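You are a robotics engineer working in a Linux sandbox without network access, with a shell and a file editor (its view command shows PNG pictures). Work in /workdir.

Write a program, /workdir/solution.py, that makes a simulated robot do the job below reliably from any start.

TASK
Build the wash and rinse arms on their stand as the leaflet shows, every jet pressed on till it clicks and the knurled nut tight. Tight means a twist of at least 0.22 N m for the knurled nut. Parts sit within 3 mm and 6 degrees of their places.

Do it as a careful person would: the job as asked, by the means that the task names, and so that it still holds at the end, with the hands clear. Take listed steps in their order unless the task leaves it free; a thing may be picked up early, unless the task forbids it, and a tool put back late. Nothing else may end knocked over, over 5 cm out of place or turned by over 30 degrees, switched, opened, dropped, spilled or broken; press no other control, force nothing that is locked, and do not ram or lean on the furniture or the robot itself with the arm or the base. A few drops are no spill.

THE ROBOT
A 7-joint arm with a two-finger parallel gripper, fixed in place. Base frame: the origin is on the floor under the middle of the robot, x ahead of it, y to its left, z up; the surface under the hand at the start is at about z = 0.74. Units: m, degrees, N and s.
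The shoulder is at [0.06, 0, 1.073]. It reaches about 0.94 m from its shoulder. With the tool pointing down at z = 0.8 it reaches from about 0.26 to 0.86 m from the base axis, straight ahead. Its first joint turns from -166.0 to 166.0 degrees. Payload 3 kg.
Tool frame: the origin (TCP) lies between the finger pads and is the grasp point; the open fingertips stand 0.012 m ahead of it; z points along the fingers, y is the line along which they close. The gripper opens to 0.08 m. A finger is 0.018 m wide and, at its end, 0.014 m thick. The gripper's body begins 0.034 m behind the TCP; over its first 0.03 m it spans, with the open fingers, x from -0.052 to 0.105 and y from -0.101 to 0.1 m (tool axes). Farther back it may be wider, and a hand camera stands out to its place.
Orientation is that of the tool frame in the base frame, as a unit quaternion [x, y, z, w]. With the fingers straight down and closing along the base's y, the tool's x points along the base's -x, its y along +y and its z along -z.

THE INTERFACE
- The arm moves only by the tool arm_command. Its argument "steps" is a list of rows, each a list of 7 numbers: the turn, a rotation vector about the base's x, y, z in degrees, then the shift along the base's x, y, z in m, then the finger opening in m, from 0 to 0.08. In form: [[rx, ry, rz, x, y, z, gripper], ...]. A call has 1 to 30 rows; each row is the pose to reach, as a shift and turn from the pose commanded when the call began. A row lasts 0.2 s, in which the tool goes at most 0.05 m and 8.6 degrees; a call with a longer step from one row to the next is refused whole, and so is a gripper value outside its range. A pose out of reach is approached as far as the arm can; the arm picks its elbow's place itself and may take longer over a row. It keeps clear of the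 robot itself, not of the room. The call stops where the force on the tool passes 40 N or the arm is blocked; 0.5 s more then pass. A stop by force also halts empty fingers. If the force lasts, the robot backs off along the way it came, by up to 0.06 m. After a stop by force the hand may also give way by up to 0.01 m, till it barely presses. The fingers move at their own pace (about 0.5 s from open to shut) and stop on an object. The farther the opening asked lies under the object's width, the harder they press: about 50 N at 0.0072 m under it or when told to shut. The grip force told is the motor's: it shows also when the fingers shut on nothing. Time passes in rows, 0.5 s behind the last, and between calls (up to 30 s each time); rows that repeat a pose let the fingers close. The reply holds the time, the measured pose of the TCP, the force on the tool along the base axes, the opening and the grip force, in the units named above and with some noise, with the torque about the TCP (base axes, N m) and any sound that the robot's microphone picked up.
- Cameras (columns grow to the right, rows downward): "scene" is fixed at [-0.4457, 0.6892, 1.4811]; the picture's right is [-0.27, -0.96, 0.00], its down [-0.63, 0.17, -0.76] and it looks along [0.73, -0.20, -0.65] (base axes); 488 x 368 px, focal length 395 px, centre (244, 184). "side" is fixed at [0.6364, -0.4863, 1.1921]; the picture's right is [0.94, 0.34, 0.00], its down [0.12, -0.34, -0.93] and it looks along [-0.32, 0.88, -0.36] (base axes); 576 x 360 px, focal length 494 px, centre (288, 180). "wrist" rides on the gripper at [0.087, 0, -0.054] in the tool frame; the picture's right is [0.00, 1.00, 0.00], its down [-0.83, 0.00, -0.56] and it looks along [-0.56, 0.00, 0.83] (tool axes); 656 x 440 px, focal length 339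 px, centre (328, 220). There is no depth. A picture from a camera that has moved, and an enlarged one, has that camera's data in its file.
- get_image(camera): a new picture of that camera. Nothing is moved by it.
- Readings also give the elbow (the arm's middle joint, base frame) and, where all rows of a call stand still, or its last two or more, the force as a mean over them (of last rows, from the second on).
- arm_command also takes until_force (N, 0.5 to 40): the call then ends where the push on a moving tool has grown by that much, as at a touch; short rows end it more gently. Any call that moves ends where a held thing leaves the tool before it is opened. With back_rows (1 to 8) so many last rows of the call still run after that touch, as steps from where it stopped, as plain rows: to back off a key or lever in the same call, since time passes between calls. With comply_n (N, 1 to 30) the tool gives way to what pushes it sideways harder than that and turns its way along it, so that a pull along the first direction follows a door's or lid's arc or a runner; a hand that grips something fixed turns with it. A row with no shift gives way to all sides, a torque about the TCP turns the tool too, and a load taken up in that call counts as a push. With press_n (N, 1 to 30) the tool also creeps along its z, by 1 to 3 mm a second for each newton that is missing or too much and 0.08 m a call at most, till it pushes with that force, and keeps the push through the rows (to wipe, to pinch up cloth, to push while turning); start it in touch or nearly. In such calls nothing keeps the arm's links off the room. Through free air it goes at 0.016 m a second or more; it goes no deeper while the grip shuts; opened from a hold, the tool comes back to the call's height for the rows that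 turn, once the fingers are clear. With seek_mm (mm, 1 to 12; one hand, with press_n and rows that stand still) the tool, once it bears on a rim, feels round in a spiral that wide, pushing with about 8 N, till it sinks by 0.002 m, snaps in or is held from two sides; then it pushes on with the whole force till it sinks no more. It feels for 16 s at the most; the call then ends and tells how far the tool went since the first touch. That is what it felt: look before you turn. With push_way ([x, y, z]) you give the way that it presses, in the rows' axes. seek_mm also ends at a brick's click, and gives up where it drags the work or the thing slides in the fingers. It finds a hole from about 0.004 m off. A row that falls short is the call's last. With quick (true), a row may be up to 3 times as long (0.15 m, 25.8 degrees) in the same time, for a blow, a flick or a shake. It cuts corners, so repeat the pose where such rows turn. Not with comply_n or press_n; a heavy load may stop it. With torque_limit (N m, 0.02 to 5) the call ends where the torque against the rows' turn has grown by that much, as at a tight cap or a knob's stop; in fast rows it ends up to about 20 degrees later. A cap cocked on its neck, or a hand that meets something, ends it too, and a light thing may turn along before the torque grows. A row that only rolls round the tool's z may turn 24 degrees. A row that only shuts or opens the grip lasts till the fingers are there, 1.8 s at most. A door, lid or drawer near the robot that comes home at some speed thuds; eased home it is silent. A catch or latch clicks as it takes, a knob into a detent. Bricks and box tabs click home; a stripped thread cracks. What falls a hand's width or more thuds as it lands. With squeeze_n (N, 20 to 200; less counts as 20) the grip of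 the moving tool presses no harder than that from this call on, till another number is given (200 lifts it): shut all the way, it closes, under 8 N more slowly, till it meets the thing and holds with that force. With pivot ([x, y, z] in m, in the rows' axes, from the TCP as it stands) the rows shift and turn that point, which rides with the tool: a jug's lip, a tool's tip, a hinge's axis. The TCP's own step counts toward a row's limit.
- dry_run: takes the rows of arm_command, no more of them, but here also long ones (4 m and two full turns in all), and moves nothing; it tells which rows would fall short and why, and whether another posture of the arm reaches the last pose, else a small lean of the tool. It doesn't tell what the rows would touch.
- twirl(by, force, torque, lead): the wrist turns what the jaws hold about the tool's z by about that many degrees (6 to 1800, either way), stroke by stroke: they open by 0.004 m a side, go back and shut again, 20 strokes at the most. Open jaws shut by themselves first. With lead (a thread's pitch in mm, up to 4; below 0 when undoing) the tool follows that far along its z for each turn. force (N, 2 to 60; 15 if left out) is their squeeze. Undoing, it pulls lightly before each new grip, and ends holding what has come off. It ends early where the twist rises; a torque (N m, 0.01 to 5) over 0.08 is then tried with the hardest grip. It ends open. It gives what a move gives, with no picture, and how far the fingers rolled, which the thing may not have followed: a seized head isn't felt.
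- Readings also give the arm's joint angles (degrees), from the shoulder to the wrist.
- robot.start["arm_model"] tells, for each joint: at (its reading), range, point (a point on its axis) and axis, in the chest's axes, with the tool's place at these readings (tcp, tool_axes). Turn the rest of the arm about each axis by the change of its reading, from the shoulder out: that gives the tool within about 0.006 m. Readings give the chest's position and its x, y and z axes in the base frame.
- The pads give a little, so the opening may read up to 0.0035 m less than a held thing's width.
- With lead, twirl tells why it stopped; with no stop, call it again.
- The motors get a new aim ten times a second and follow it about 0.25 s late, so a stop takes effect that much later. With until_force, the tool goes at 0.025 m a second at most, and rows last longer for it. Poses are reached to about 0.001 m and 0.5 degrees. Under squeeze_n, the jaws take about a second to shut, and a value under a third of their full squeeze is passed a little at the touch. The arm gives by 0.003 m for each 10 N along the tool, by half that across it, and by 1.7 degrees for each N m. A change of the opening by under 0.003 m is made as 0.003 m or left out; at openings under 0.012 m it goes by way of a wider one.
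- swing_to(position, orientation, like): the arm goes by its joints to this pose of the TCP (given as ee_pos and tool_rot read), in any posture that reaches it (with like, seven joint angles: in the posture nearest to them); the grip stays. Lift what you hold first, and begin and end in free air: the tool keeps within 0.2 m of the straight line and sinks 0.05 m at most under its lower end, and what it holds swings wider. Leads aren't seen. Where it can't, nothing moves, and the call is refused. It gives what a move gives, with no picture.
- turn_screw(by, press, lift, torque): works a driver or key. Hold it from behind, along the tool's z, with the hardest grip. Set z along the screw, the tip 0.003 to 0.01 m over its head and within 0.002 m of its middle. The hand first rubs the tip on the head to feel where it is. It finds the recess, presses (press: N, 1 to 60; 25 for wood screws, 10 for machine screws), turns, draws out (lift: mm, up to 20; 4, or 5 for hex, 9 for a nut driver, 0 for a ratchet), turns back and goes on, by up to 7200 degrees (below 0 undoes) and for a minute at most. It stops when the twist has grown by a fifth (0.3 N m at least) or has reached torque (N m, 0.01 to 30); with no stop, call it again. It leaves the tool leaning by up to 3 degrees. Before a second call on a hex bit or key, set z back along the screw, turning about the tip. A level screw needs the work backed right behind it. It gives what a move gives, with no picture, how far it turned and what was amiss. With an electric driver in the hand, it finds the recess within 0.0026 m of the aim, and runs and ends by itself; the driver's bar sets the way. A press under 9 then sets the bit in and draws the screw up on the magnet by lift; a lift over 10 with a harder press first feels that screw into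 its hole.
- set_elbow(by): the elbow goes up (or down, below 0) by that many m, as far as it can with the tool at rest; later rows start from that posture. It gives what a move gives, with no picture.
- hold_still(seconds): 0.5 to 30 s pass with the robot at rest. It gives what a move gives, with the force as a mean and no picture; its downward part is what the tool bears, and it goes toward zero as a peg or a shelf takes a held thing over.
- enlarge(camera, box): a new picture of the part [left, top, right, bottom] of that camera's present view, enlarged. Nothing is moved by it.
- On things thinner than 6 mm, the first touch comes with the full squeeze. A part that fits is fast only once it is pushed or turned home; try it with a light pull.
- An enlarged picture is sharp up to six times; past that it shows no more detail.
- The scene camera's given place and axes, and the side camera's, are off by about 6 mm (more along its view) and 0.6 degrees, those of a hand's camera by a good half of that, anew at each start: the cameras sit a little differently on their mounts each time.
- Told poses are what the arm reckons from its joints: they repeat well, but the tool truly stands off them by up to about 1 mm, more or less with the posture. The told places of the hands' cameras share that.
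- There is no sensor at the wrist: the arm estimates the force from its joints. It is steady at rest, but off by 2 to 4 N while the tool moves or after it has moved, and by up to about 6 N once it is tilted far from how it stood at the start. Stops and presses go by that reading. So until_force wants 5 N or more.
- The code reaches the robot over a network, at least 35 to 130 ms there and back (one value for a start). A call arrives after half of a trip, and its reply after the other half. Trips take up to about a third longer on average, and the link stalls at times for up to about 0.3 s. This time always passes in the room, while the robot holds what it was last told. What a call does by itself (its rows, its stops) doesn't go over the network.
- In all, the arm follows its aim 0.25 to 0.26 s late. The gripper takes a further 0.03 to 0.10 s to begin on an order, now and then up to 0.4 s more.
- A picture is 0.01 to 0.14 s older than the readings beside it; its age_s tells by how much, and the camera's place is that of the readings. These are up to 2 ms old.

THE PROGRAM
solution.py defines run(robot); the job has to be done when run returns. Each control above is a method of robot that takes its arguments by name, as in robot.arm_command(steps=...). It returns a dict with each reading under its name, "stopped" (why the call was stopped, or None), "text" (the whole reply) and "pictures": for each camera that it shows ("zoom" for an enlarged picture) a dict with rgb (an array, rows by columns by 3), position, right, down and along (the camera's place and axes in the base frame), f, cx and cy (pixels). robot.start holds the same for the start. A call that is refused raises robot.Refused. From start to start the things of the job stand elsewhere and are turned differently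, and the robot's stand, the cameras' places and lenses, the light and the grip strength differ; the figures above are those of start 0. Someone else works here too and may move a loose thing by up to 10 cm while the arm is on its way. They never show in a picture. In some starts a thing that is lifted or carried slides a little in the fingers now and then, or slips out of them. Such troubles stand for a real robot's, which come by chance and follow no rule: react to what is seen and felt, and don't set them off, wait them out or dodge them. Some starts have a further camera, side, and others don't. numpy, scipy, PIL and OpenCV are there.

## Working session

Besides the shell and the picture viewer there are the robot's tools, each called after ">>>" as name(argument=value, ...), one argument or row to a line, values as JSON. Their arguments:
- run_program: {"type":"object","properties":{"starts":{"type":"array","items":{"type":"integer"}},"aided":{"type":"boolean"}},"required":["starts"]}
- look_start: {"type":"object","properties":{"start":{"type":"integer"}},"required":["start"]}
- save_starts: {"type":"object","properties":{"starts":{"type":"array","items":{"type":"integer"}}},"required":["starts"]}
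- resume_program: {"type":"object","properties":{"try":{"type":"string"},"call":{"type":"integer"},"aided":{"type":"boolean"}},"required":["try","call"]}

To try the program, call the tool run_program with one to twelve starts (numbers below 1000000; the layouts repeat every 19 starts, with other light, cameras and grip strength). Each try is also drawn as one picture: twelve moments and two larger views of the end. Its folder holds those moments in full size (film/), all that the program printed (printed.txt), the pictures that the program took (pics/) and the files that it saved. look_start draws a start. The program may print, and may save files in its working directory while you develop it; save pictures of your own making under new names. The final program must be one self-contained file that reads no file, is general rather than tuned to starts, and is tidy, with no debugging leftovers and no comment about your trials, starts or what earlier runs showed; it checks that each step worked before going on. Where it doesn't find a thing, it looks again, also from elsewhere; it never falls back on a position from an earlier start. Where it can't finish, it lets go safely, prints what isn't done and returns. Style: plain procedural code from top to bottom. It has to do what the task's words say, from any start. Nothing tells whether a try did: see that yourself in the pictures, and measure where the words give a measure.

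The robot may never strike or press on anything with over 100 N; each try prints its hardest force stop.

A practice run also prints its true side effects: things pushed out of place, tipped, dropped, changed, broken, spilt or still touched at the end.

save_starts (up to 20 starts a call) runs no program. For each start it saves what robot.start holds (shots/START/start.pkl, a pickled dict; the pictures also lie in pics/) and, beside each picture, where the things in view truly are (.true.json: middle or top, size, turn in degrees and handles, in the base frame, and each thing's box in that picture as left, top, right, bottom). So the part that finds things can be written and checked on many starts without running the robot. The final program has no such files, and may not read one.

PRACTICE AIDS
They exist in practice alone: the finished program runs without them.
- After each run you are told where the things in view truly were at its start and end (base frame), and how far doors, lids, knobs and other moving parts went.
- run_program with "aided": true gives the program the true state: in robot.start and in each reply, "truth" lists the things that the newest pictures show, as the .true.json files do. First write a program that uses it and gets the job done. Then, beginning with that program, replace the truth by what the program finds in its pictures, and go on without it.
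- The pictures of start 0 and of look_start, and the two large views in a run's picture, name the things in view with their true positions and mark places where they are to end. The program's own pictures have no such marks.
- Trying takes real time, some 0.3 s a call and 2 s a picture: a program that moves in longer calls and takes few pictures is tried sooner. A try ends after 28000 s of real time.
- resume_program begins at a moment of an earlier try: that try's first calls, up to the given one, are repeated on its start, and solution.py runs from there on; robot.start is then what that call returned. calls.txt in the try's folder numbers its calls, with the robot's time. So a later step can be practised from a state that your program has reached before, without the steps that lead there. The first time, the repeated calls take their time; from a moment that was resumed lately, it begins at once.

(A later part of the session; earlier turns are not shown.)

```bash
cd /workdir && ls -la . src dev && wc -l src/* && cat src/a_geometry.py src/b_shapes.py
```

```text
.:
total 80
drwxr-xr-x  9 agent agent  4096 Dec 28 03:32 .
drwxr-xr-x 22 root  root   4096 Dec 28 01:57 ..
drwxr-xr-x  2 agent agent  4096 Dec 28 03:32 dev
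-rw-r--r--  1 agent agent   645 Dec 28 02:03 mont.py
-rw-r--r--  1 agent agent   691 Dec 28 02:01 montage.py
drwxr-xr-x  2 agent agent  4096 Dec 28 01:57 pics
drwxr-xr-x 25 agent agent  4096 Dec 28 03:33 runs
drwxr-xr-x 21 agent agent  4096 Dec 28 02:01 shots
-rw-r--r--  1 agent agent 29513 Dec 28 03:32 solution.py
drwxr-xr-x  2 agent agent  4096 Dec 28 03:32 src
drwxr-xr-x  3 agent agent  4096 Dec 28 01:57 start0
drwxr-xr-x  2 agent agent  4096 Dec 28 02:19 tmp
-rw-r--r--  1 agent agent   971 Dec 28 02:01 truths.py

dev:
total 104
drwxr-xr-x 2 agent agent 4096 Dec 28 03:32 .
drwxr-xr-x 9 agent agent 4096 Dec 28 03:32 ..
-rw-r--r-- 1 agent agent 1952 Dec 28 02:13 ba_sift.py
-rw-r--r-- 1 agent agent  941 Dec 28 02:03 base0.py
-rw-r--r-- 1 agent agent 2614 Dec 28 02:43 base1.py
-rw-r--r-- 1 agent agent 3684 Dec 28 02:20 eng.py
-rw-r--r-- 1 agent agent 1786 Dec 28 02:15 fit2.py
-rw-r--r-- 1 agent agent 2320 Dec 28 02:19 fit3.py
-rw-r--r-- 1 agent agent 1791 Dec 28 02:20 fit4.py
-rw-r--r-- 1 agent agent 1827 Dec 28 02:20 fit5.py
-rw-r--r-- 1 agent agent 1879 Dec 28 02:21 fit5b.py
-rw-r--r-- 1 agent agent 2643 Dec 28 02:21 fit6.py
-rw-r--r-- 1 agent agent 2330 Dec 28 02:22 fit7.py
-rw-r--r-- 1 agent agent 4058 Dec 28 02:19 fitdims.py
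-rw-r--r-- 1 agent agent 1790 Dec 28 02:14 t1.py
-rw-r--r-- 1 agent agent 1680 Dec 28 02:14 util.py
-rw-r--r-- 1 agent agent  470 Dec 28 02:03 x1.py
-rw-r--r-- 1 agent agent  998 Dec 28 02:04 x2.py
-rw-r--r-- 1 agent agent 1237 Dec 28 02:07 x3.py
-rw-r--r-- 1 agent agent 1427 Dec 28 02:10 x4.py
-rw-r--r-- 1 agent agent 1800 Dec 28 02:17 x5.py
-rw-r--r-- 1 agent agent 2741 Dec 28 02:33 x6.py
-rw-r--r-- 1 agent agent 3989 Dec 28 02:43 x7.py
-rw-r--r-- 1 agent agent 1098 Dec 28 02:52 x8.py
-rw-r--r-- 1 agent agent  625 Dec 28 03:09 x9.py
-rw-r--r-- 1 agent agent 1615 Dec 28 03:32 y1.py

src:
total 44
drwxr-xr-x 2 agent agent  4096 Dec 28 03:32 .
drwxr-xr-x 9 agent agent  4096 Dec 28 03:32 ..
-rw-r--r-- 1 agent agent  2360 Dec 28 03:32 a_geometry.py
-rw-r--r-- 1 agent agent  2245 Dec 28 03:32 b_shapes.py
-rw-r--r-- 1 agent agent 11369 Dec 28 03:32 c_pictures.py
-rw-r--r-- 1 agent agent  9392 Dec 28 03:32 d_arm.py
-rw-r--r-- 1 agent agent  2532 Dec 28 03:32 e_scene.py
   83 src/a_geometry.py
   56 src/b_shapes.py
  225 src/c_pictures.py
  205 src/d_arm.py
   59 src/e_scene.py
  628 total
"""Builds the wash and rinse arms on their stand, in the order of the leaflet.

Lengths are millimetres and angles degrees. A pose is a 4 x 4 matrix in the robot's base frame.
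Things are found by matching models of them to the edges in the wrist camera's pictures.
"""
from types import SimpleNamespace

import cv2
import numpy as np
from scipy.optimize import least_squares
from scipy.spatial import ConvexHull
from scipy.spatial.transform import Rotation

inv, norm = np.linalg.inv, np.linalg.norm


class Setback(Exception):
    """An attempt went wrong in a way that a new attempt may mend."""


# ---------------------------------------------------------------- poses

def frame(position=(0, 0, 0), rotation=np.eye(3)):
    pose = np.eye(4)
    pose[:3, :3], pose[:3, 3] = rotation, position
    return pose


def shift(x=0, y=0, z=0):
    return frame((x, y, z))


def spin(axis, angle):
    return frame(rotation=turn(angle * np.eye(3)["xyz".index(axis)]))


def turn(vector):
    return cv2.Rodrigues(np.radians(np.array(vector, float)))[0]


def carry(pose, points):
    return np.asarray(points) @ pose[:3, :3].T + pose[:3, 3]


def unit(vectors):
    return vectors / np.maximum(norm(vectors, axis=-1, keepdims=True), 1e-12)


def nudge(pose, change):
    """The pose shifted by change[:3] and turned about its own origin by change[3:]."""
    return frame(pose[:3, 3] + change[:3], turn(change[3:]) @ pose[:3, :3])


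def difference(pose, other):
    """The change that nudges the other pose onto this one."""
    rotation = Rotation.from_matrix(pose[:3, :3] @ other[:3, :3].T)
    return np.r_[pose[:3, 3] - other[:3, 3], rotation.as_rotvec(degrees=True)]


def heading(vector):
    return np.degrees(np.arctan2(vector[1], vector[0]))


def lean(pose):
    """How far a part's axis is off the vertical."""
    return np.degrees(np.arccos(np.clip(pose[2, 2], -1, 1)))


def wrap(angle):
    return (angle + 180) % 360 - 180


def pointing(position, yaw, tilt=0, roll=0):
    """A tool pose with the camera towards yaw. A positive tilt raises the camera's side."""
    return frame(position) @ spin("z", yaw) @ spin("y", -tilt) @ spin("x", 180 + roll)


def attitude(tool):
    """The yaw, tilt and roll of a tool pose."""
    upright = Rotation.from_matrix(tool[:3, :3] * [1, -1, -1])
    return upright.as_euler("ZYX", degrees=True) * [1, -1, 1]


# ---------------------------------------------------------------- models

def ring(radius, z, x=0, corners=32):
    angles = np.arange(corners) * 2 * np.pi / corners
    return np.c_[x + radius * np.cos(angles), radius * np.sin(angles), np.full(corners, z)]


def lathe(profile, x=0, corners=32):
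    return np.vstack([ring(radius, z, x, corners) for radius, z in profile])


def grid(xs, ys, zs):
    return np.array([[x, y, z] for x in xs for y in ys for z in zs], float)


def faces(points):
    return np.unique(ConvexHull(points).equations.round(5), axis=0)


def shape(solids, lines=(), floor=-np.inf, **facts):
    """Convex solids, and closed lines that show from above (1), from below (-1) or always (0).

    Outlines under the floor are not looked for.
    """
    return SimpleNamespace(solids=solids, faces=[faces(solid) for solid in solids],
                           lines=list(lines), floor=floor, **facts)


def stand_shape():
    solids = [grid((-144.5, 144.5), (-24.65, 24.65), (-200, 12)),
              grid((-24.65, 24.65), (-119.6, 119.6), (-200, 12)),
              lathe([(19.9, 12), (19.9, 28.6), (18.5, 30)]),
              lathe([(4.95, 30), (4.95, 101.6)]), lathe([(4, 101.6), (4, 104)])]
    for end in (1, -1):
        low, tall = end * np.array([127.05, 134.3]), end * np.array([76.13, 83.85])
        solids += [grid(low, (-20.85, 20.85), (12, 34.7)), grid((-15.6, 15.6), tall, (12, 72.9))]
        for side in (1, -1):
            solids.append(np.array([[x, side * y, z] for x in low for y, z in
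                                    ((17, 34.7), (17, 39.75), (20.95, 44.6), (20.95, 34.7))]))
            solids.append(np.array([[side * x, y, z] for y in tall for x, z in
                                    ((12, 72.9), (12, 77.9), (16.1, 82.6), (16.1, 72.9))]))
    return shape(solids, floor=11.9)


def finger_marks(width):
    """The edges of the pads, in the tool frame."""
    lines = []
    for side in (1, -1):
        for ends in ([(8.7, 9.43, -5), (8.7, 9.43, 10)], [(8.5, 2, 10.15), (8.5, 8, 10.15)],
                     [(-7, 8.01, -5.65), (7, 8.01, -5.65)]):
            lines.append(((np.array(ends) + [0, width / 2, 0]) * [1, side, 1], 0))
    return shape([], lines)


STAND = stand_shape()
```

```bash
cd /workdir && cat src/c_pictures.py
```

```text
# ---------------------------------------------------------------- pictures

def make_view(picture):
    left, _, right = np.linalg.svd(np.c_[picture["right"], picture["down"], picture["along"]])
    told = frame(1000 * np.array(picture["position"]), left @ right)
    return SimpleNamespace(told=told, pose=told, tool=None, f=picture["f"], rgb=picture["rgb"],
                           centre=np.array([picture["cx"], picture["cy"]]), levels={}, hidden=[])


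def place_view(job, view):
    """Works out where the tool and the wrist camera really were for a picture."""
    view.tool = nudge(view.told, job.told_error) @ inv(job.told_mount)
    view.pose = view.tool @ job.mount
    return view


def project(view, points):
    seen = (points - view.pose[:3, 3]) @ view.pose[:3, :3]
    return view.centre + view.f * seen[..., :2] / np.maximum(seen[..., 2:], 1)


def silhouette(view, points):
    return cv2.convexHull(np.clip(project(view, points), -1e4, 1e4).astype(np.float32))


def cover(view, solids, margin=0):
    """The pixels that these solids take up, grown by a margin."""
    mask = np.zeros(view.rgb.shape[:2], np.uint8)
    for solid in solids:
        cv2.fillConvexPoly(mask, silhouette(view, solid).astype(np.int32), 1)
    return cv2.dilate(mask, np.ones((2 * margin + 1,) * 2, np.uint8)) > 0


def look(job, target=None, size=90):
    """A wrist picture and, given a target, an enlargement that shows size mm around it."""
    views = [make_view(job.robot.get_image(camera="wrist")["pictures"]["wrist"])]
    wide = place_view(job, views[0])
    if target is not None:
        whole = np.array(wide.rgb.shape[1::-1], float)
        zoom = np.clip(whole[1] * norm(target - wide.pose[:3, 3]) / (wide.f * size), 1.2, 6)
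        half = whole / zoom / 2
        middle = np.clip(project(wide, target), half, whole - half)
        box = [float(side) for side in np.r_[middle - half, middle + half]]
        picture = job.robot.enlarge(camera="wrist", box=box)["pictures"]["zoom"]
        views.append(place_view(job, make_view(picture)))
    for view in views:
        view.width, view.read = 1000 * job.reading["width"], tool_pose(job)
        view.blind = cover(view, [carry(view.tool, finger) for finger in fingers(view.width)], 2)
    return views


def softened(view, level):
    """The picture halved in size level times and smoothed, and the slope that its grain has."""
    if level not in view.levels:
        image = view.rgb.astype(np.float32)
        image = cv2.resize(image, None, fx=0.5 ** level, fy=0.5 ** level, interpolation=cv2.INTER_AREA)
        image = cv2.GaussianBlur(image, (0, 0), 0.8)
        view.levels[level] = image, np.median(norm(image[::4, 2:] - image[::4, :-2], axis=2)) / 2
    return view.levels[level]


# ---------------------------------------------------------------- matching models to edges

def blocked(planes, points, eye):
    """Whether a convex solid lies between each point and the eye."""
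    height = points @ planes[:, :3].T + planes[:, 3]
    rate = (eye - points) @ planes[:, :3].T
    crossing = -height / np.where(rate == 0, 1e-9, rate)
    return (np.where(rate < 0, crossing, 0).max(1, initial=0)
            < np.where(rate >= 0, crossing, 1).min(1, initial=1))


def outline(model, pose, view, spacing, others=()):
    """Points on the model's edges that show in the view, and the edges' normals in the picture."""
    eye = carry(inv(pose), view.pose[:3, 3])
    loops = []
    for k, solid in enumerate(model.solids):
        pixels = project(view, carry(pose, solid)).astype(np.float32)
        loops.append((solid[cv2.convexHull(pixels, returnPoints=False)[:, 0]], k))
    loops += [(line, -1) for line, side in model.lines
              if side == 0 or side * unit(eye - line.mean(0))[2] > 0.25]
    points, normals, owners = [], [], []
    for loop, k in loops:
        loop = np.vstack([loop, loop[:1]])
        steps = np.diff(project(view, carry(pose, loop)), axis=0)
        along = np.r_[0, np.cumsum(norm(steps, axis=1))]
        stations = np.arange(spacing / 2, along[-1], max(spacing, along[-1] / 800))
        i = np.searchsorted(along, stations) - 1
        depth = np.maximum(carry(inv(view.pose) @ pose, loop)[:, 2], 1)
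        near, far = (along[i + 1] - stations) / depth[i], (stations - along[i]) / depth[i + 1]
        points.append(loop[i] + (far / (near + far))[:, None] * (loop[i + 1] - loop[i]))
        normals.append(unit(steps[i]) @ [[0, -1], [1, 0]])
        owners.append(np.full(len(i), k))
    points, normals, owners = np.vstack(points), np.vstack(normals), np.concatenate(owners)
    pixels = project(view, carry(pose, points))
    shown = ((pixels > 4) & (pixels < np.array(view.rgb.shape[1::-1]) - 4)).all(1)
    shown &= points[:, 2] >= model.floor
    if model.solids and view.tool is not None:
        shown[shown] = ~view.blind[tuple(pixels[shown].astype(int).T[::-1])]
    probes = points + 0.25 * normals @ view.pose[:3, :2].T @ pose[:3, :3]
    probes += np.where(owners < 0, 0.8, -0.8)[:, None] * unit(eye - probes)
    for k, planes in enumerate(model.faces):
        tested = shown & (owners != k)
        shown[tested] = ~blocked(planes, probes[tested], eye)
    for other, place in others:
        relative = inv(place) @ pose
        for planes in other.faces:
            shown[shown] = ~blocked(planes, carry(relative, probes[shown]), carry(relative, eye))
    return carry(pose, points[shown]), normals[shown]


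def find_edges(image, grain, pixels, normals, reach):
    """How far along each normal the likeliest edge lies, and how distinct it is (0 to 1)."""
    steps = np.arange(-reach - 1.5, reach + 1.6, 0.5)
    tangents = normals @ [[0, 1], [-1, 0]]
    lanes = []
    for lane in (-1.5, 0, 1.5):
        at = (pixels + lane * tangents - 0.5)[:, None] + steps[:, None] * normals[:, None]
        lanes.append(cv2.remap(image, at.astype(np.float32), None, cv2.INTER_LINEAR,
                               borderMode=cv2.BORDER_REPLICATE))
    profile = sum(lanes) / 3
    slope = norm(profile[:, 4:] - profile[:, :-4], axis=2) / 2
    askew = norm(lanes[2] - lanes[0], axis=2)[:, 3:-3] / 3
    before, here, after = slope[:, :-2], slope[:, 1:-1], slope[:, 2:]
    distinct = here ** 2 / (here ** 2 + 6 * askew ** 2 + (2 * grain + 1) ** 2)
    distinct *= (here >= before) & (here >= after)
    steps = steps[3:-3]
    merit = distinct * here ** 0.3 * np.exp(-0.8 * (steps / reach) ** 2)
    best = np.arange(len(pixels)), merit.argmax(1)
    bend = np.minimum(before + after - 2 * here, -1e-6)[best]
    return steps[best[1]] + 0.25 * np.clip((before - after)[best] / bend, -1, 1), distinct[best]


def edge_terms(model, pose, view, reach, others):
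    """For each edge point: its motion with the pose, miss, distinctness, reach and weight."""
    pixel = norm(pose[:3, 3] - view.pose[:3, 3]) / view.f
    level = int(np.clip(np.ceil(np.log2(reach / pixel / 5)), 0, 4))
    scale = 2 ** level
    points, normals = outline(model, pose, view, 4 * scale, others)
    if len(points) < 6:
        return np.zeros((0, 10))
    span = max(2.0, round(reach / pixel / scale))
    miss, distinct = find_edges(*softened(view, level), project(view, points) / scale, normals, span)
    seen = carry(inv(view.pose), points)
    across = np.c_[normals, -(normals * seen[:, :2]).sum(1) / seen[:, 2]] @ view.pose[:3, :3].T
    size = scale * seen[:, 2] / view.f
    weight = min(0.25, 16 / len(points)) / (0.12 ** 2 + (0.3 * size) ** 2)
    return np.c_[across, np.radians(np.cross(points - pose[:3, 3], across)),
                 miss * size, distinct, span * size, weight]


def fit(model, pose, views, reaches, slack, axes=np.eye(3), others=()):
    """Moves a model onto the edges within each reach in turn.

    The slack is how far the pose may be off along and about the axes. The result holds the pose,
    the share of the outline that met an edge, and how closely the edges fix the pose.
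    """
    axes = np.kron(np.eye(2), axes)
    prior = axes @ np.diag(1 / np.square(slack)) @ axes.T
    moved = np.zeros(6)
    for reach in reaches:
        terms = np.vstack([edge_terms(model, pose, view, reach, others) for view in views])
        if not len(terms):
            return SimpleNamespace(pose=pose, score=0.0, firmness=prior)
        motion, (miss, distinct, span, weight) = terms[:, :6], terms[:, 6:].T
        step = np.zeros(6)
        for softness in (0.6, 0.35, 0.25):
            trust = weight * distinct / (1 + ((miss - motion @ step) / (softness * span)) ** 2)
            firmness = motion.T @ (trust[:, None] * motion) + prior
            step = np.linalg.solve(firmness, motion.T @ (trust * miss) - prior @ moved)
        moved += step
        pose = nudge(pose, step)
    met = distinct * np.exp(-((miss - motion @ step) / (0.6 * span)) ** 2)
    return SimpleNamespace(pose=pose, score=np.average(met, weights=weight), firmness=firmness)


# ---------------------------------------------------------------- searching maps of the table

def make_area(origin, xs, ys, cell):
    """A map's extent: the pose of its first cell, the cell's size and the count of cells."""
    return SimpleNamespace(corner=origin @ shift(xs[0], ys[0]), cell=cell,
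                           size=(int((xs[1] - xs[0]) / cell), int((ys[1] - ys[0]) / cell)))


def flatten(view, image, area, height, unseen=0.0):
    """An image of the view, laid out on the area at that height above it."""
    plane = inv(view.pose) @ area.corner @ shift(z=height)
    rays = np.c_[area.cell * plane[:3, :2], plane[:3, 3]]
    lens = np.array([[view.f, 0, view.centre[0] - 0.5], [0, view.f, view.centre[1] - 0.5], [0, 0, 1]])
    flat = cv2.warpPerspective(image.astype(np.float32), lens @ rays, area.size,
                               flags=cv2.INTER_LINEAR | cv2.WARP_INVERSE_MAP, borderValue=unseen)
    depth = rays[2, 0] * np.arange(area.size[0]) + rays[2, 1] * np.arange(area.size[1])[:, None]
    flat[depth + rays[2, 2] < 20] = unseen
    return flat


def peaks(score, apart, count):
    """The cells (column, row) of the highest local maxima."""
    rows, columns = np.nonzero(score >= cv2.dilate(score, np.ones((apart, apart), np.uint8)))
    found = []
    for i in np.argsort(-score[rows, columns])[:20 * count]:
        if all(np.hypot(columns[i] - column, rows[i] - row) > apart / 2 for column, row in found):
            found.append((columns[i], rows[i]))
    return found[:count]


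def sweep(area, maps, points, weights, yaws, count=1):
    """The level poses at which a pattern of weighted points answers the maps best."""
    half = int(norm(points, axis=1).max() / area.cell) + 2
    best = np.full(maps[0].shape, -np.inf, np.float32)
    best_yaw = np.zeros(best.shape)
    for yaw in yaws:
        cells = half + np.round(points @ spin("z", yaw)[:2, :2].T / area.cell).astype(int)
        score = 0
        for layer, weight in zip(maps, weights(yaw)):
            kernel = np.zeros((2 * half + 1,) * 2, np.float32)
            np.add.at(kernel, (cells[:, 1], cells[:, 0]), weight)
            score = score + cv2.filter2D(layer, -1, kernel, borderType=cv2.BORDER_CONSTANT)
        best_yaw[score > best] = yaw
        best = np.maximum(best, score)
    return [(best[row, column], area.corner @ shift(column * area.cell, row * area.cell)
             @ spin("z", best_yaw[row, column])) for column, row in peaks(best, 15, count)]
```

```bash
cd /workdir && cat src/d_arm.py src/e_scene.py dev/y1.py
```

```text
# ---------------------------------------------------------------- the arm and the room for it

def fingers(width):
    """Each finger as two convex solids in the tool frame."""
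    pad = grid((-9, 9), (0, 14.5), (-6, 12))
    root = np.vstack([grid((-9, 9), (4, 15), [-6]), grid((-11, 11), (4, 27), [-34])])
    return [(solid + [0, width / 2, 0]) * [1, side, 1] for side in (1, -1) for solid in (pad, root)]


def hand_points(width):
    """Points on the hand, each with the room that it needs as a fourth value."""
    tips = np.vstack([grid((-9, -3, 3, 9), (0, 7, 14), [12]), grid((-9, 0, 9), (0, 7, 15), (3, -6)),
                      grid((-10, 0, 10), (4, 21), [-16]), grid((-11, 0, 11), (6, 27), [-26])])
    tips += [0, width / 2, 0]
    body = [grid(np.linspace(-19, 19, 5), np.linspace(-101, 101, 25), [-34])]
    body += [grid((-x, x), np.linspace(-101, 101, 21), [z]) for x, z in ((23, -45), (25, -58))]
    body += [grid((-x, x), np.linspace(-101, 101, 9), [z]) for x, z in ((28, -75), (32, -95))]
    body += [grid((-52, -44, -36, -28), (-16, -8, 0, 8, 16), [-46]),
             grid([-52], (-16, 0, 16), (-58, -70, -83))]
    body += [grid([x], (-12, 0, 12), [z]) for x, z in (
        (45, -88), (60, -81), (75, -75), (77, -64), (87, -57), (98, -51), (105, -61), (111, -71))]
    wrist = lathe([(50, z) for z in range(-110, -280, -40)], corners=8)
    groups = ((np.vstack([tips, tips * [1, -1, 1]]), 1), (np.vstack(body), 3), (wrist, 15))
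    return np.vstack([np.c_[points, np.full(len(points), room)] for points, room in groups])


def make_room(job, solids):
    """Obstacles that reach down to the floor, so that a hand clear of them can go straight up."""
    planes = [np.array([[0, 0, 1, -job.table]])]
    for solid in solids:
        hull = faces(np.vstack([solid, solid * [1, 1, 0]]))
        planes.append(hull[hull[:, 2] > -0.5])
    starts = np.cumsum([0] + [len(group) for group in planes[:-1]])
    return SimpleNamespace(planes=np.vstack(planes).astype(np.float32), starts=starts)


def clearance(room, pose, points):
    """The least room to spare for points (with their needs) that ride on a pose."""
    placed = np.c_[carry(pose, points[:, :3]), np.ones(len(points))].astype(np.float32)
    distances = np.maximum.reduceat(room.planes @ placed.T, room.starts, axis=0)
    return (distances.min(0) - points[:, 3]).min()


def arm_pose(job, joints):
    """The tool's pose, and each joint's point and axis, at these joint angles."""
    arm, link, points, axes = job.arm, job.arm.chest, [], []
    for angle, point, axis in zip(joints - arm.at, arm.points, arm.axes):
        points.append(carry(link, point))
        axes.append(link[:3, :3] @ axis)
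        rotation = turn(angle * axis)
        link = link @ frame(point - rotation @ point, rotation)
    return link @ arm.tool, np.array(points), np.array(axes)


def bearing(job, point):
    """The direction from the robot's shoulder to a point."""
    return heading(point - carry(job.arm.chest, job.arm.points[0]))


def solve_arm(job, tool, joints=None):
    """Joint angles for a tool pose, with the elbow up and off all limits, or None."""
    low, high = job.arm.range.T + [[4, 4, 100, 26, 40, 8, 6], [-4, -4, -100, -6, -40, -8, -6]]
    if joints is None:
        outward = bearing(job, tool[:3, 3])
        wrist = (outward + 180 - attitude(tool)[0] - job.arm.range[6, 0] + 16) % 360
        joints = np.array([outward, 20, 0, 105, 0, 55, wrist + job.arm.range[6, 0] - 16])
    ease, scale = np.array([1, 1, 0.1, 1, 1, 1, 1]), np.array([0.2, 0.2, 0.2, 1, 1, 1])
    for _ in range(30):
        joints = np.clip(joints, low, high)
        pose, points, axes = arm_pose(job, joints)
        error = scale * difference(tool, pose)
        if norm(error) < 0.05:
            return joints
        motion = (scale * np.c_[np.radians(np.cross(axes, pose[:3, 3] - points)), axes]).T
        step = ease * (motion.T @ np.linalg.solve(motion * ease @ motion.T + 1e-3 * np.eye(6), error))
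        joints = joints + step * min(1, 25 / abs(step).max())
    return None


def reachable(job, room, tool, joints=None):
    """Joint angles for a tool pose at which the forearm is clear as well, or None."""
    joints = solve_arm(job, tool, joints)
    if joints is None:
        return None
    points = arm_pose(job, joints)[1]
    forearm = np.c_[np.linspace(points[3], points[5], 5), np.full(5, 80)]
    return joints if clearance(room, np.eye(4), forearm) > 0 else None


# ---------------------------------------------------------------- moving

def tool_pose(job):
    return frame(1000 * np.array(job.reading["ee_pos"]),
                 Rotation.from_quat(job.reading["tool_rot"]).as_matrix())


def take_reading(job, reading):
    job.reading = reading
    job.sounds += reading.get("heard", "") + " "
    if job.held and 1000 * reading["width"] < job.held.width - 4:
        job.held = None
        raise Setback("the part left the fingers")


def follow(job, path, **options):
    """Sends the tool through the poses, a row each. Returns why it stopped early, if it did."""
    for first in range(0, len(path), 20):
        start, changes = job.aim, [difference(pose, job.aim) for pose in path[first:first + 20]]
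        rows = [[float(value) for value in (*change[3:], *change[:3] / 1000, job.opening / 1000)]
                for change in changes]
        reading = job.robot.arm_command(steps=rows, **options)
        job.aim, job.reading = nudge(start, changes[-1]), reading
        stopped = reading["stopped"]
        if stopped:
            job.aim = tool_pose(job)
            if "row's line" in stopped:
                way = unit(changes[-1][:3])
                job.aim = frame(way * (way @ (job.aim - start)[:3, 3])) @ start
        take_reading(job, reading)
        if stopped:
            return stopped
    return None


def line(start, goal, stride=45, way=0):
    """Poses along a straight line. With way at 1, the hand turns the long way round."""
    turned = wrap(attitude(goal) - attitude(start))
    turned[0] -= way * 360 * np.sign(turned[0])
    travel = goal[:3, 3] - start[:3, 3]
    count = int(max(norm(travel) / stride, (abs(turned[0]) + norm(turned[1:])) / 8.2)) + 1
    return [pointing(start[:3, 3] + share * travel, *(attitude(start) + share * turned))
            for share in np.arange(1, count + 1) / count]


def move(job, goal, stride=45, settle=0):
    """A straight move through free air."""
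    stopped = follow(job, line(job.aim, goal, stride) + [goal] * settle)
    if stopped:
        raise Setback(stopped)


def touch(job, goal, force=7, stride=2):
    """A slow, straight move that ends at a touch. Tells whether it met something."""
    return follow(job, line(job.aim, goal, stride), until_force=force) is not None


def set_opening(job, opening):
    job.opening = float(np.clip(opening, 0, 80))
    follow(job, [job.aim] * 3)


def at_height(pose, z):
    return shift(z=z - pose[2, 3]) @ pose


def passable(job, room, points, start, stops, way):
    """The path through the stops, if it is within reach and clear between the first and last."""
    path, joints = [], np.array(job.reading["joint angles"], float)
    for k, stop in enumerate(stops):
        last = path[-1] if path else start
        if norm(difference(stop, last)) < 0.01:
            continue
        upright = norm(difference(stop, last)[[0, 1, 3, 4, 5]]) < 0.01
        turns = way if k == len(stops) - 2 else 0
        if not upright and any(clearance(room, pose, points) < 8 for pose in line(last, stop, 15, turns)):
            return None
        path += line(last, stop, way=turns)
    for pose in path:
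        joints = reachable(job, room, pose, joints)
        if joints is None:
            return None
    return path


def travel(job, goal):
    """Takes the hand, and what it holds, to a pose: straight, or else up, across and down."""
    room, start, points = make_room(job, obstacles(job)), job.aim, hand_points(job.opening)
    if job.held:
        points = np.vstack([hand_points(job.held.width), carry_points(job.held)])
    lowest = max(start[2, 3], goal[2, 3])
    heights = np.arange(lowest, max(lowest + 1, job.table + 340), 20)
    routes = [[goal, goal]] + [[at_height(start, z), at_height(goal, z), goal] for z in heights]
    for z in heights[::2]:
        for outward in (bearing(job, (start + goal)[:3, 3] / 2), bearing(job, start[:3, 3])):
            inward = carry(job.arm.chest @ spin("z", outward), (520, 0, 0))
            yaw = attitude(start)[0] + outward - bearing(job, start[:3, 3])
            routes.append([at_height(start, z), at_height(pointing(inward, yaw), z),
                           at_height(goal, z), goal])
    final = solve_arm(job, goal)
    if final is not None:
        joints = job.reading["joint angles"]
        needed = final[0] - final[6] - joints[0] + joints[6]
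        for stops in routes:
            before = start if len(stops) < 4 else stops[1]
            made = wrap(attitude(before)[0] - attitude(start)[0])
            way = int(abs(needed - made - wrap(attitude(goal)[0] - attitude(before)[0])) > 180)
            path = passable(job, room, points, start, stops, way)
            if path is not None:
                stopped = follow(job, path + [goal] * 2)
                if stopped:
                    raise Setback(stopped)
                return
    raise Setback("no free way for the hand")


# ---------------------------------------------------------------- finding the stand

def colours(view):
    """The smoothed red, green and blue of a view."""
    return np.moveaxis(softened(view, 0)[0] + 4, 2, 0)


def steel_blue(view):
    red, green, blue = colours(view)
    return (blue > 1.45 * red) & (green > 1.15 * red) & (blue > 1.1 * green) & (blue < 2 * green)


def spot_stand(job, views):
    """Likely poses of the stand, from the blue crosses in the views, with a score each."""
    area = make_area(shift(z=job.table), (-500, 1000), (-950, 950), 5)
    points = grid(np.arange(-170, 171, 5), np.arange(-145, 146, 5), [0])[:, :2]
    outside = np.minimum((abs(points) - (144, 25)).max(1), (abs(points) - (25, 120)).max(1))
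    weight = (outside < 0) / np.sum(outside < 0) - 0.7 * (outside > 10) / np.sum(outside > 10)
    found = []
    for view in views:
        layer = flatten(view, steel_blue(view), area, 12)
        found += sweep(area, [layer], points, lambda yaw: [weight], range(0, 180, 4))
    return sorted(found, key=lambda entry: -entry[0])


def facing_away(job, stand):
    """Of the stand's two like poses, the one whose y axis points away from the robot."""
    away = abs(wrap(heading(stand[:3, 1]) - bearing(job, stand[:3, 3]))) < 90
    return stand if away else stand @ spin("z", 180)


def viewpoint(job, target, distance, swing, tilt):
    """The tool pose that has the camera look at a target, from the robot's side turned by swing."""
    tool = pointing((0, 0, 0), bearing(job, target) + 180 + swing, tilt)
    return frame(target - carry(tool @ job.mount, (0, 0, distance))) @ tool


def carry_points(held):
    return np.zeros((0, 4))


def obstacles(job):
    return []


def begin(robot):
    model, start = robot.start["arm_model"], robot.start
    arm = SimpleNamespace(at=np.array(model["at"]), range=np.array(model["range"]),
                          points=1000 * np.array(model["point"]), axes=unit(np.array(model["axis"])),
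                          chest=frame(1000 * np.array(start["chest position"])),
                          tool=frame(1000 * np.array(model["tcp"]),
                                     Rotation.from_matrix(np.transpose(model["tool_axes"])).as_matrix()))
    job = SimpleNamespace(robot=robot, arm=arm, reading=start, opening=80.0, held=None, sounds="",
                          table=740.0, told_error=np.zeros(6))
    job.aim = tool_pose(job)
    job.mount = job.told_mount = inv(job.aim) @ make_view(start["pictures"]["wrist"]).told
    return job


import pickle
def strip(v): return SimpleNamespace(**{**vars(v),'levels':{}})
def run(robot):
    job=begin(robot); log={}
    found=spot_stand(job,[make_view(p) for p in robot.start['pictures'].values()])
    print([(round(float(s),2),T[:3,3].round(),round(heading(T[:3,0]))) for s,T in found])
    S=facing_away(job,found[0][1])
    T=viewpoint(job,S[:3,3],450,0,12); q=solve_arm(job,T); print(q)
    job.reading=robot.swing_to(position=[float(x) for x in T[:3,3]/1000],orientation=[float(x) for x in Rotation.from_matrix(T[:3,:3]).as_quat()],like=[float(x) for x in q]); job.aim=T
    print(job.reading['joint angles'])
    def shot(tag,T,target=None,size=90):
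        try: travel(job,T)
        except Setback as e: print(tag,e); return
        print(tag,job.reading['joint angles'],solve_arm(job,T).round(),difference(tool_pose(job),T).round(1))
        log.setdefault(tag,[]).append([strip(v) for v in look(job,target,size)])
    log['first']=[[strip(v) for v in look(job)]]
    for x in (-320,0,320):
        for sw in (-35,35):
            shot('survey',viewpoint(job,carry(S,(x,20,0)),430,sw,8))
    for d,sw,tilt in ((270,110,-10),(250,55,10),(270,0,0),(250,-55,10),(270,-110,-10)):
        shot('stand',viewpoint(job,carry(S,(0,0,30)),d,sw,tilt),carry(S,(0,0,50)),150)
    T=viewpoint(job,carry(S,(0,0,30)),270,0,0); travel(job,T)
    for w in (60,25,0):
        set_opening(job,w); log.setdefault('finger',[]).append([strip(v) for v in look(job,job.aim[:3,3],max(40,w+10))])
    set_opening(job,80)
    log['S']=S; log['arm']=job.arm; log['mount']=job.mount
    pickle.dump(log,open('survey.pkl','wb'))
```

```bash
cd /workdir && cat truths.py mont.py && cat dev/fitdims.py | head -100 && ls runs runs/012_start0 runs/012_start0/pics | head -90
```

```text
import json,glob,numpy as np
def load(s):
    out={}
    for f in glob.glob(f'shots/{s}/pics/*.true.json'):
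        for t in json.load(open(f))['things']:
            out[(t['name'],tuple(t['centre']))]=t
    return list(out.values())
if __name__=='__main__':
  for s in range(19):
    T=load(s)
    st=[t for t in T if 'stand' in t['name']][0]
    print('START',s,'stand',st['centre'],st['yaw'],'r=%.2f az=%.0f'%(np.hypot(st['centre'][0]-.06,st['centre'][1]),np.degrees(np.arctan2(st['centre'][1],st['centre'][0]-.06))),len(T))
    a=np.radians(st['yaw']);R=np.array([[np.cos(a),np.sin(a)],[-np.sin(a),np.cos(a)]])
    row=[]
    for t in sorted(T,key=lambda t:t['name']):
        if t is st: continue
        p=R@(np.array(t['centre'][:2])-st['centre'][:2])
        row.append('%s(%.0f,%.0f,z%.0f,t%d,r%.0f)'%(t['name'].split()[0][:5],p[0]*1e3,p[1]*1e3,(t['centre'][2]-.74)*1e3,t['tilt'],100*np.hypot(t['centre'][0]-.06,t['centre'][1])))
    print('   ',' '.join(row))
import sys,cv2,numpy as np
# usage: mont.py out cols scale files...
out,cols,sc=sys.argv[1],int(sys.argv[2]),float(sys.argv[3])
ims=[cv2.imread(f) for f in sys.argv[4:]]
h=max(i.shape[0] for i in ims);w=max(i.shape[1] for i in ims)
g=[]
for i,f in zip(ims,sys.argv[4:]):
    c=np.zeros((h,w,3),np.uint8);c[:i.shape[0],:i.shape[1]]=i
    c=cv2.resize(c,None,fx=sc,fy=sc,interpolation=cv2.INTER_AREA if sc<1 else cv2.INTER_CUBIC)
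    cv2.putText(c,f.split('/')[-1][:-4],(3,14),0,0.45,(0,255,255),1)
    g.append(c)
while len(g)%cols: g.append(np.zeros_like(g[0]))
cv2.imwrite(out,np.vstack([np.hstack(g[k:k+cols]) for k in range(0,len(g),cols)]))
import sys; sys.path.insert(0,'dev')
from eng import *
np.set_printoptions(suppress=True,precision=3,linewidth=200)
def withder(build,D,free):
    s0,r0=build(**D); S=[[s] for s in s0]; Rr=[[r] for r,_ in r0]
    for k in free:
        s1,r1=build(**{**D,k:D[k]+1e-3})
        for a,b,c in zip(S,s1,s0): a.append((b-c)/1e-3)
        for a,(b,_),(c,_) in zip(Rr,r1,r0): a.append((b-c)/1e-3)
    return shape([np.hstack(a) for a in S],[(np.hstack(a),sd) for a,(_,sd) in zip(Rr,r0)])
def fitdims(build,D,free,R,p,mk,x,cal=True,reaches=(8,8,5,5,3,3,2,2,2,2),perview=0,psig=(1,1,1,1,1,1)):
    # mk(x) -> list of (group,view)
    D=dict(D);nv=max(g for g,_ in mk(x))+1;dv=np.zeros((nv,6))
    for reach in reaches:
        M=withder(build,D,free);J=[];r=[];W=[];G=[]
        for g_,v in mk(x):
            v['pos']=v['pos']+dv[g_,:3];v['axes']=turn(dv[g_,3:])@v['axes']
            X,N,K=outline(M,R,p,v,4)
            if len(X)==0: continue
            P=X[:,:3]@R.T+p;uv=project(v,P)
            off,w=edges(v,uv,N,reach*(1 if v['f']<400 else 1.5))
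            c=(P-v['pos'])@v['axes']
            g=v['f']/c[:,2:]*np.c_[N,-(N*c[:,:2]).sum(1)/c[:,2]]@v['axes'].T
            jd=np.einsum('nkj,nj->nk',X[:,3:].reshape(len(X),-1,3),g@R)
            jv=np.zeros((len(X),nv*6)); jv[:,g_*6:g_*6+6]=np.c_[-g,-np.cross(P-v['pos'],g)]
            J.append(np.c_[g,np.cross(P-p,g),-g@v['axes'],-np.cross(P-v['pos'],g)@v['axes'],jd,jv]);r.append(off);W.append(w);G.append(np.full(len(w),g_))
        J=np.vstack(J);r=np.concatenate(r);W=np.concatenate(W);G=np.concatenate(G)
        sig=np.r_[psig,np.full(6,1e-2 if cal else 1e-9),np.full(len(free),1.),np.tile(np.r_[[1e-4]*3,[3e-4]*3]*max(perview,1e-6),nv)]
        cur=np.r_[np.zeros(12+len(free)),dv.ravel()]
        d=np.zeros(J.shape[1])
        for it in range(4):
            w=W/(1+((r-J@d)/(reach*.2))**2)
            d=np.linalg.solve((J*w[:,None]).T@J+np.diag(1/sig**2),(J*w[:,None]).T@r-cur/sig**2)
        p=p+d[:3];R=turn(d[3:6])@R;x=x+d[6:12]
        for k,e in zip(free,d[12:]): D[k]+=e
        dv+=d[12+len(free):].reshape(-1,6)
    e=abs(r-J@d)
    print('med res',np.median(e[W>.5]).round(3),'cal',x[:3]*1e3,np.degrees(x[3:]),'p',p*1e3,'rot',Rotation.from_matrix(R).as_euler('xyz',degrees=True))
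    print({k:round(float(D[k]),2) for k in free})
    if perview: print("perview sd",dv.std(0)[:3]*1e3,np.degrees(dv.std(0)[3:]))
    return D,R,p,x
def stand(L=145,W=25,T=10,L2=120,T2=9.5,br=19,bz=26,bc=1.5,sr=5,tz=101,pr=4.2,pz=104,a0=124,a1=132,aw=20,az=31,ai=15.5,ah=36,at=43,b0=77,b1=85,bw=16,bzz=69,bi=11.5,bh=74,bt=80,aw2=20,bw2=16):
    S=[block((-L,L),(-W,W),(0,T)),block((-W,W),(-L2,L2),(0,T2)),lathe([(br,T),(br,bz-bc),(br-bc,bz)]),lathe([(sr,bz),(sr,tz)]),lathe([(pr,tz),(pr,pz)])]
    for s in (1,-1):
        S.append(block((s*a0,s*a1),(-aw,aw),(T,az))); S.append(block((-bw,bw),(s*b0,s*b1),(T,bzz)))
        for t in (1,-1):
            S.append(np.array([[s*x,t*y,z] for x in (a0,a1) for y,z in ((ai,az),(ai,ah),(aw2,at),(aw2,az))])*MM)
            S.append(np.array([[t*y,s*x,z] for x in (b0,b1) for y,z in ((bi,bzz),(bi,bh),(bw2,bt),(bw2,bzz))])*MM)
    return S,[]
if __name__=='__main__':
    import pickle,inspect
    log=pickle.load(open('runs/006_start3/calib.pkl','rb'))[:9]
    D={k:v.default for k,v in inspect.signature(stand).parameters.items()}
    x0=np.r_[np.array([0.6,-0.93,-4.05])/1e3,np.radians([-0.388,0.077,-0.214])]
    for mode in ('told','ee'):
        E=turn(np.radians([0,0.19,0.01])) if mode=='ee' else np.eye(3)
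        def mk(x): return [(i,mkview(c,x,E@np.stack([c['right'],c['down'],c['along']],1))) for i,l in enumerate(log) for c in [l[2]]+l[3]]
        R=turn([0,0,np.radians(-45)]);p=np.array([.414,.405,.739])
        D1,R,p,x=fitdims(stand,D,[],R,p,mk,x0,reaches=(8,8,5))
        D1,R,p,x=fitdims(stand,D1,list(D),R,p,mk,x)
        D1,R,p,x=fitdims(stand,D1,list(D),R,p,mk,x,perview=1,reaches=(2,2,2))
    M=shape(*stand(**D1)); V=mk(x)
    cv2.imwrite('tmp/a.png',np.vstack([np.hstack([draw(V[k][1],M,R,p) for k in ks]) for ks in ((0,1,5),(8,9,15))]))
runs:
002_start2
003_start2
004_start2
005_start2
006_start3
007_start14
007_start9
008_start13
009_start13
010_start13
011_start13
012_start0
012_start1
012_start12
012_start14
012_start16
012_start18
012_start3
012_start4
012_start6
012_start7
012_start8
012_start9

runs/012_start0:
calls.txt
film
film.png
pics
printed.txt
solution.py
survey.pkl

runs/012_start0/pics:
000_scene.json
000_scene.png
000_side.json
000_side.png
000_wrist.json
000_wrist.png
002_wrist.json
002_wrist.png
005_wrist.json
005_wrist.png
007_wrist.json
007_wrist.png
010_wrist.json
010_wrist.png
012_wrist.json
012_wrist.png
015_wrist.json
015_wrist.png
017_wrist.json
017_wrist.png
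020_wrist.json
020_wrist.png
021_zoom.json
021_zoom.png
023_wrist.json
023_wrist.png
024_zoom.json
024_zoom.png
027_wrist.json
027_wrist.png
028_zoom.json
028_zoom.png
030_wrist.json
030_wrist.png
031_zoom.json
031_zoom.png
035_wrist.json
035_wrist.png
036_zoom.json
036_zoom.png
038_wrist.json
038_wrist.png
039_zoom.json
039_zoom.png
041_wrist.json
041_wrist.png
042_zoom.json
042_zoom.png
```

View /workdir/start0/pics/000_scene.png

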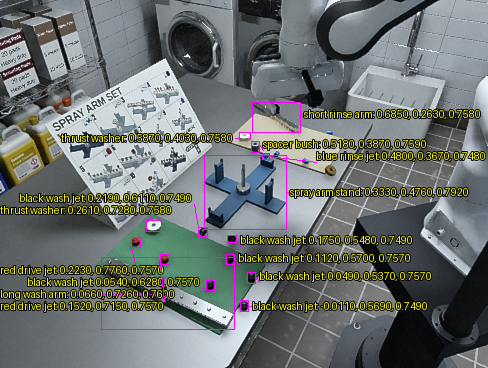

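```bash
cd /workdir && python3 mont.py tmp/a.png 3 0.9 runs/012_start0/pics/0{05,07,10,12,15,17}_wrist.png && python3 mont.py tmp/b.png 3 0.9 runs/012_start9/pics/0{0[3-9],1[0-8]}_wrist.png 2>/dev/null; ls runs/012_start9/pics/*wrist.png
```

```text
runs/012_start9/pics/000_wrist.png
runs/012_start9/pics/002_wrist.png
runs/012_start9/pics/005_wrist.png
runs/012_start9/pics/007_wrist.png
runs/012_start9/pics/010_wrist.png
runs/012_start9/pics/012_wrist.png
runs/012_start9/pics/015_wrist.png
runs/012_start9/pics/017_wrist.png
runs/012_start9/pics/020_wrist.png
runs/012_start9/pics/023_wrist.png
runs/012_start9/pics/027_wrist.png
runs/012_start9/pics/030_wrist.png
runs/012_start9/pics/035_wrist.png
runs/012_start9/pics/038_wrist.png
runs/012_start9/pics/041_wrist.png
```

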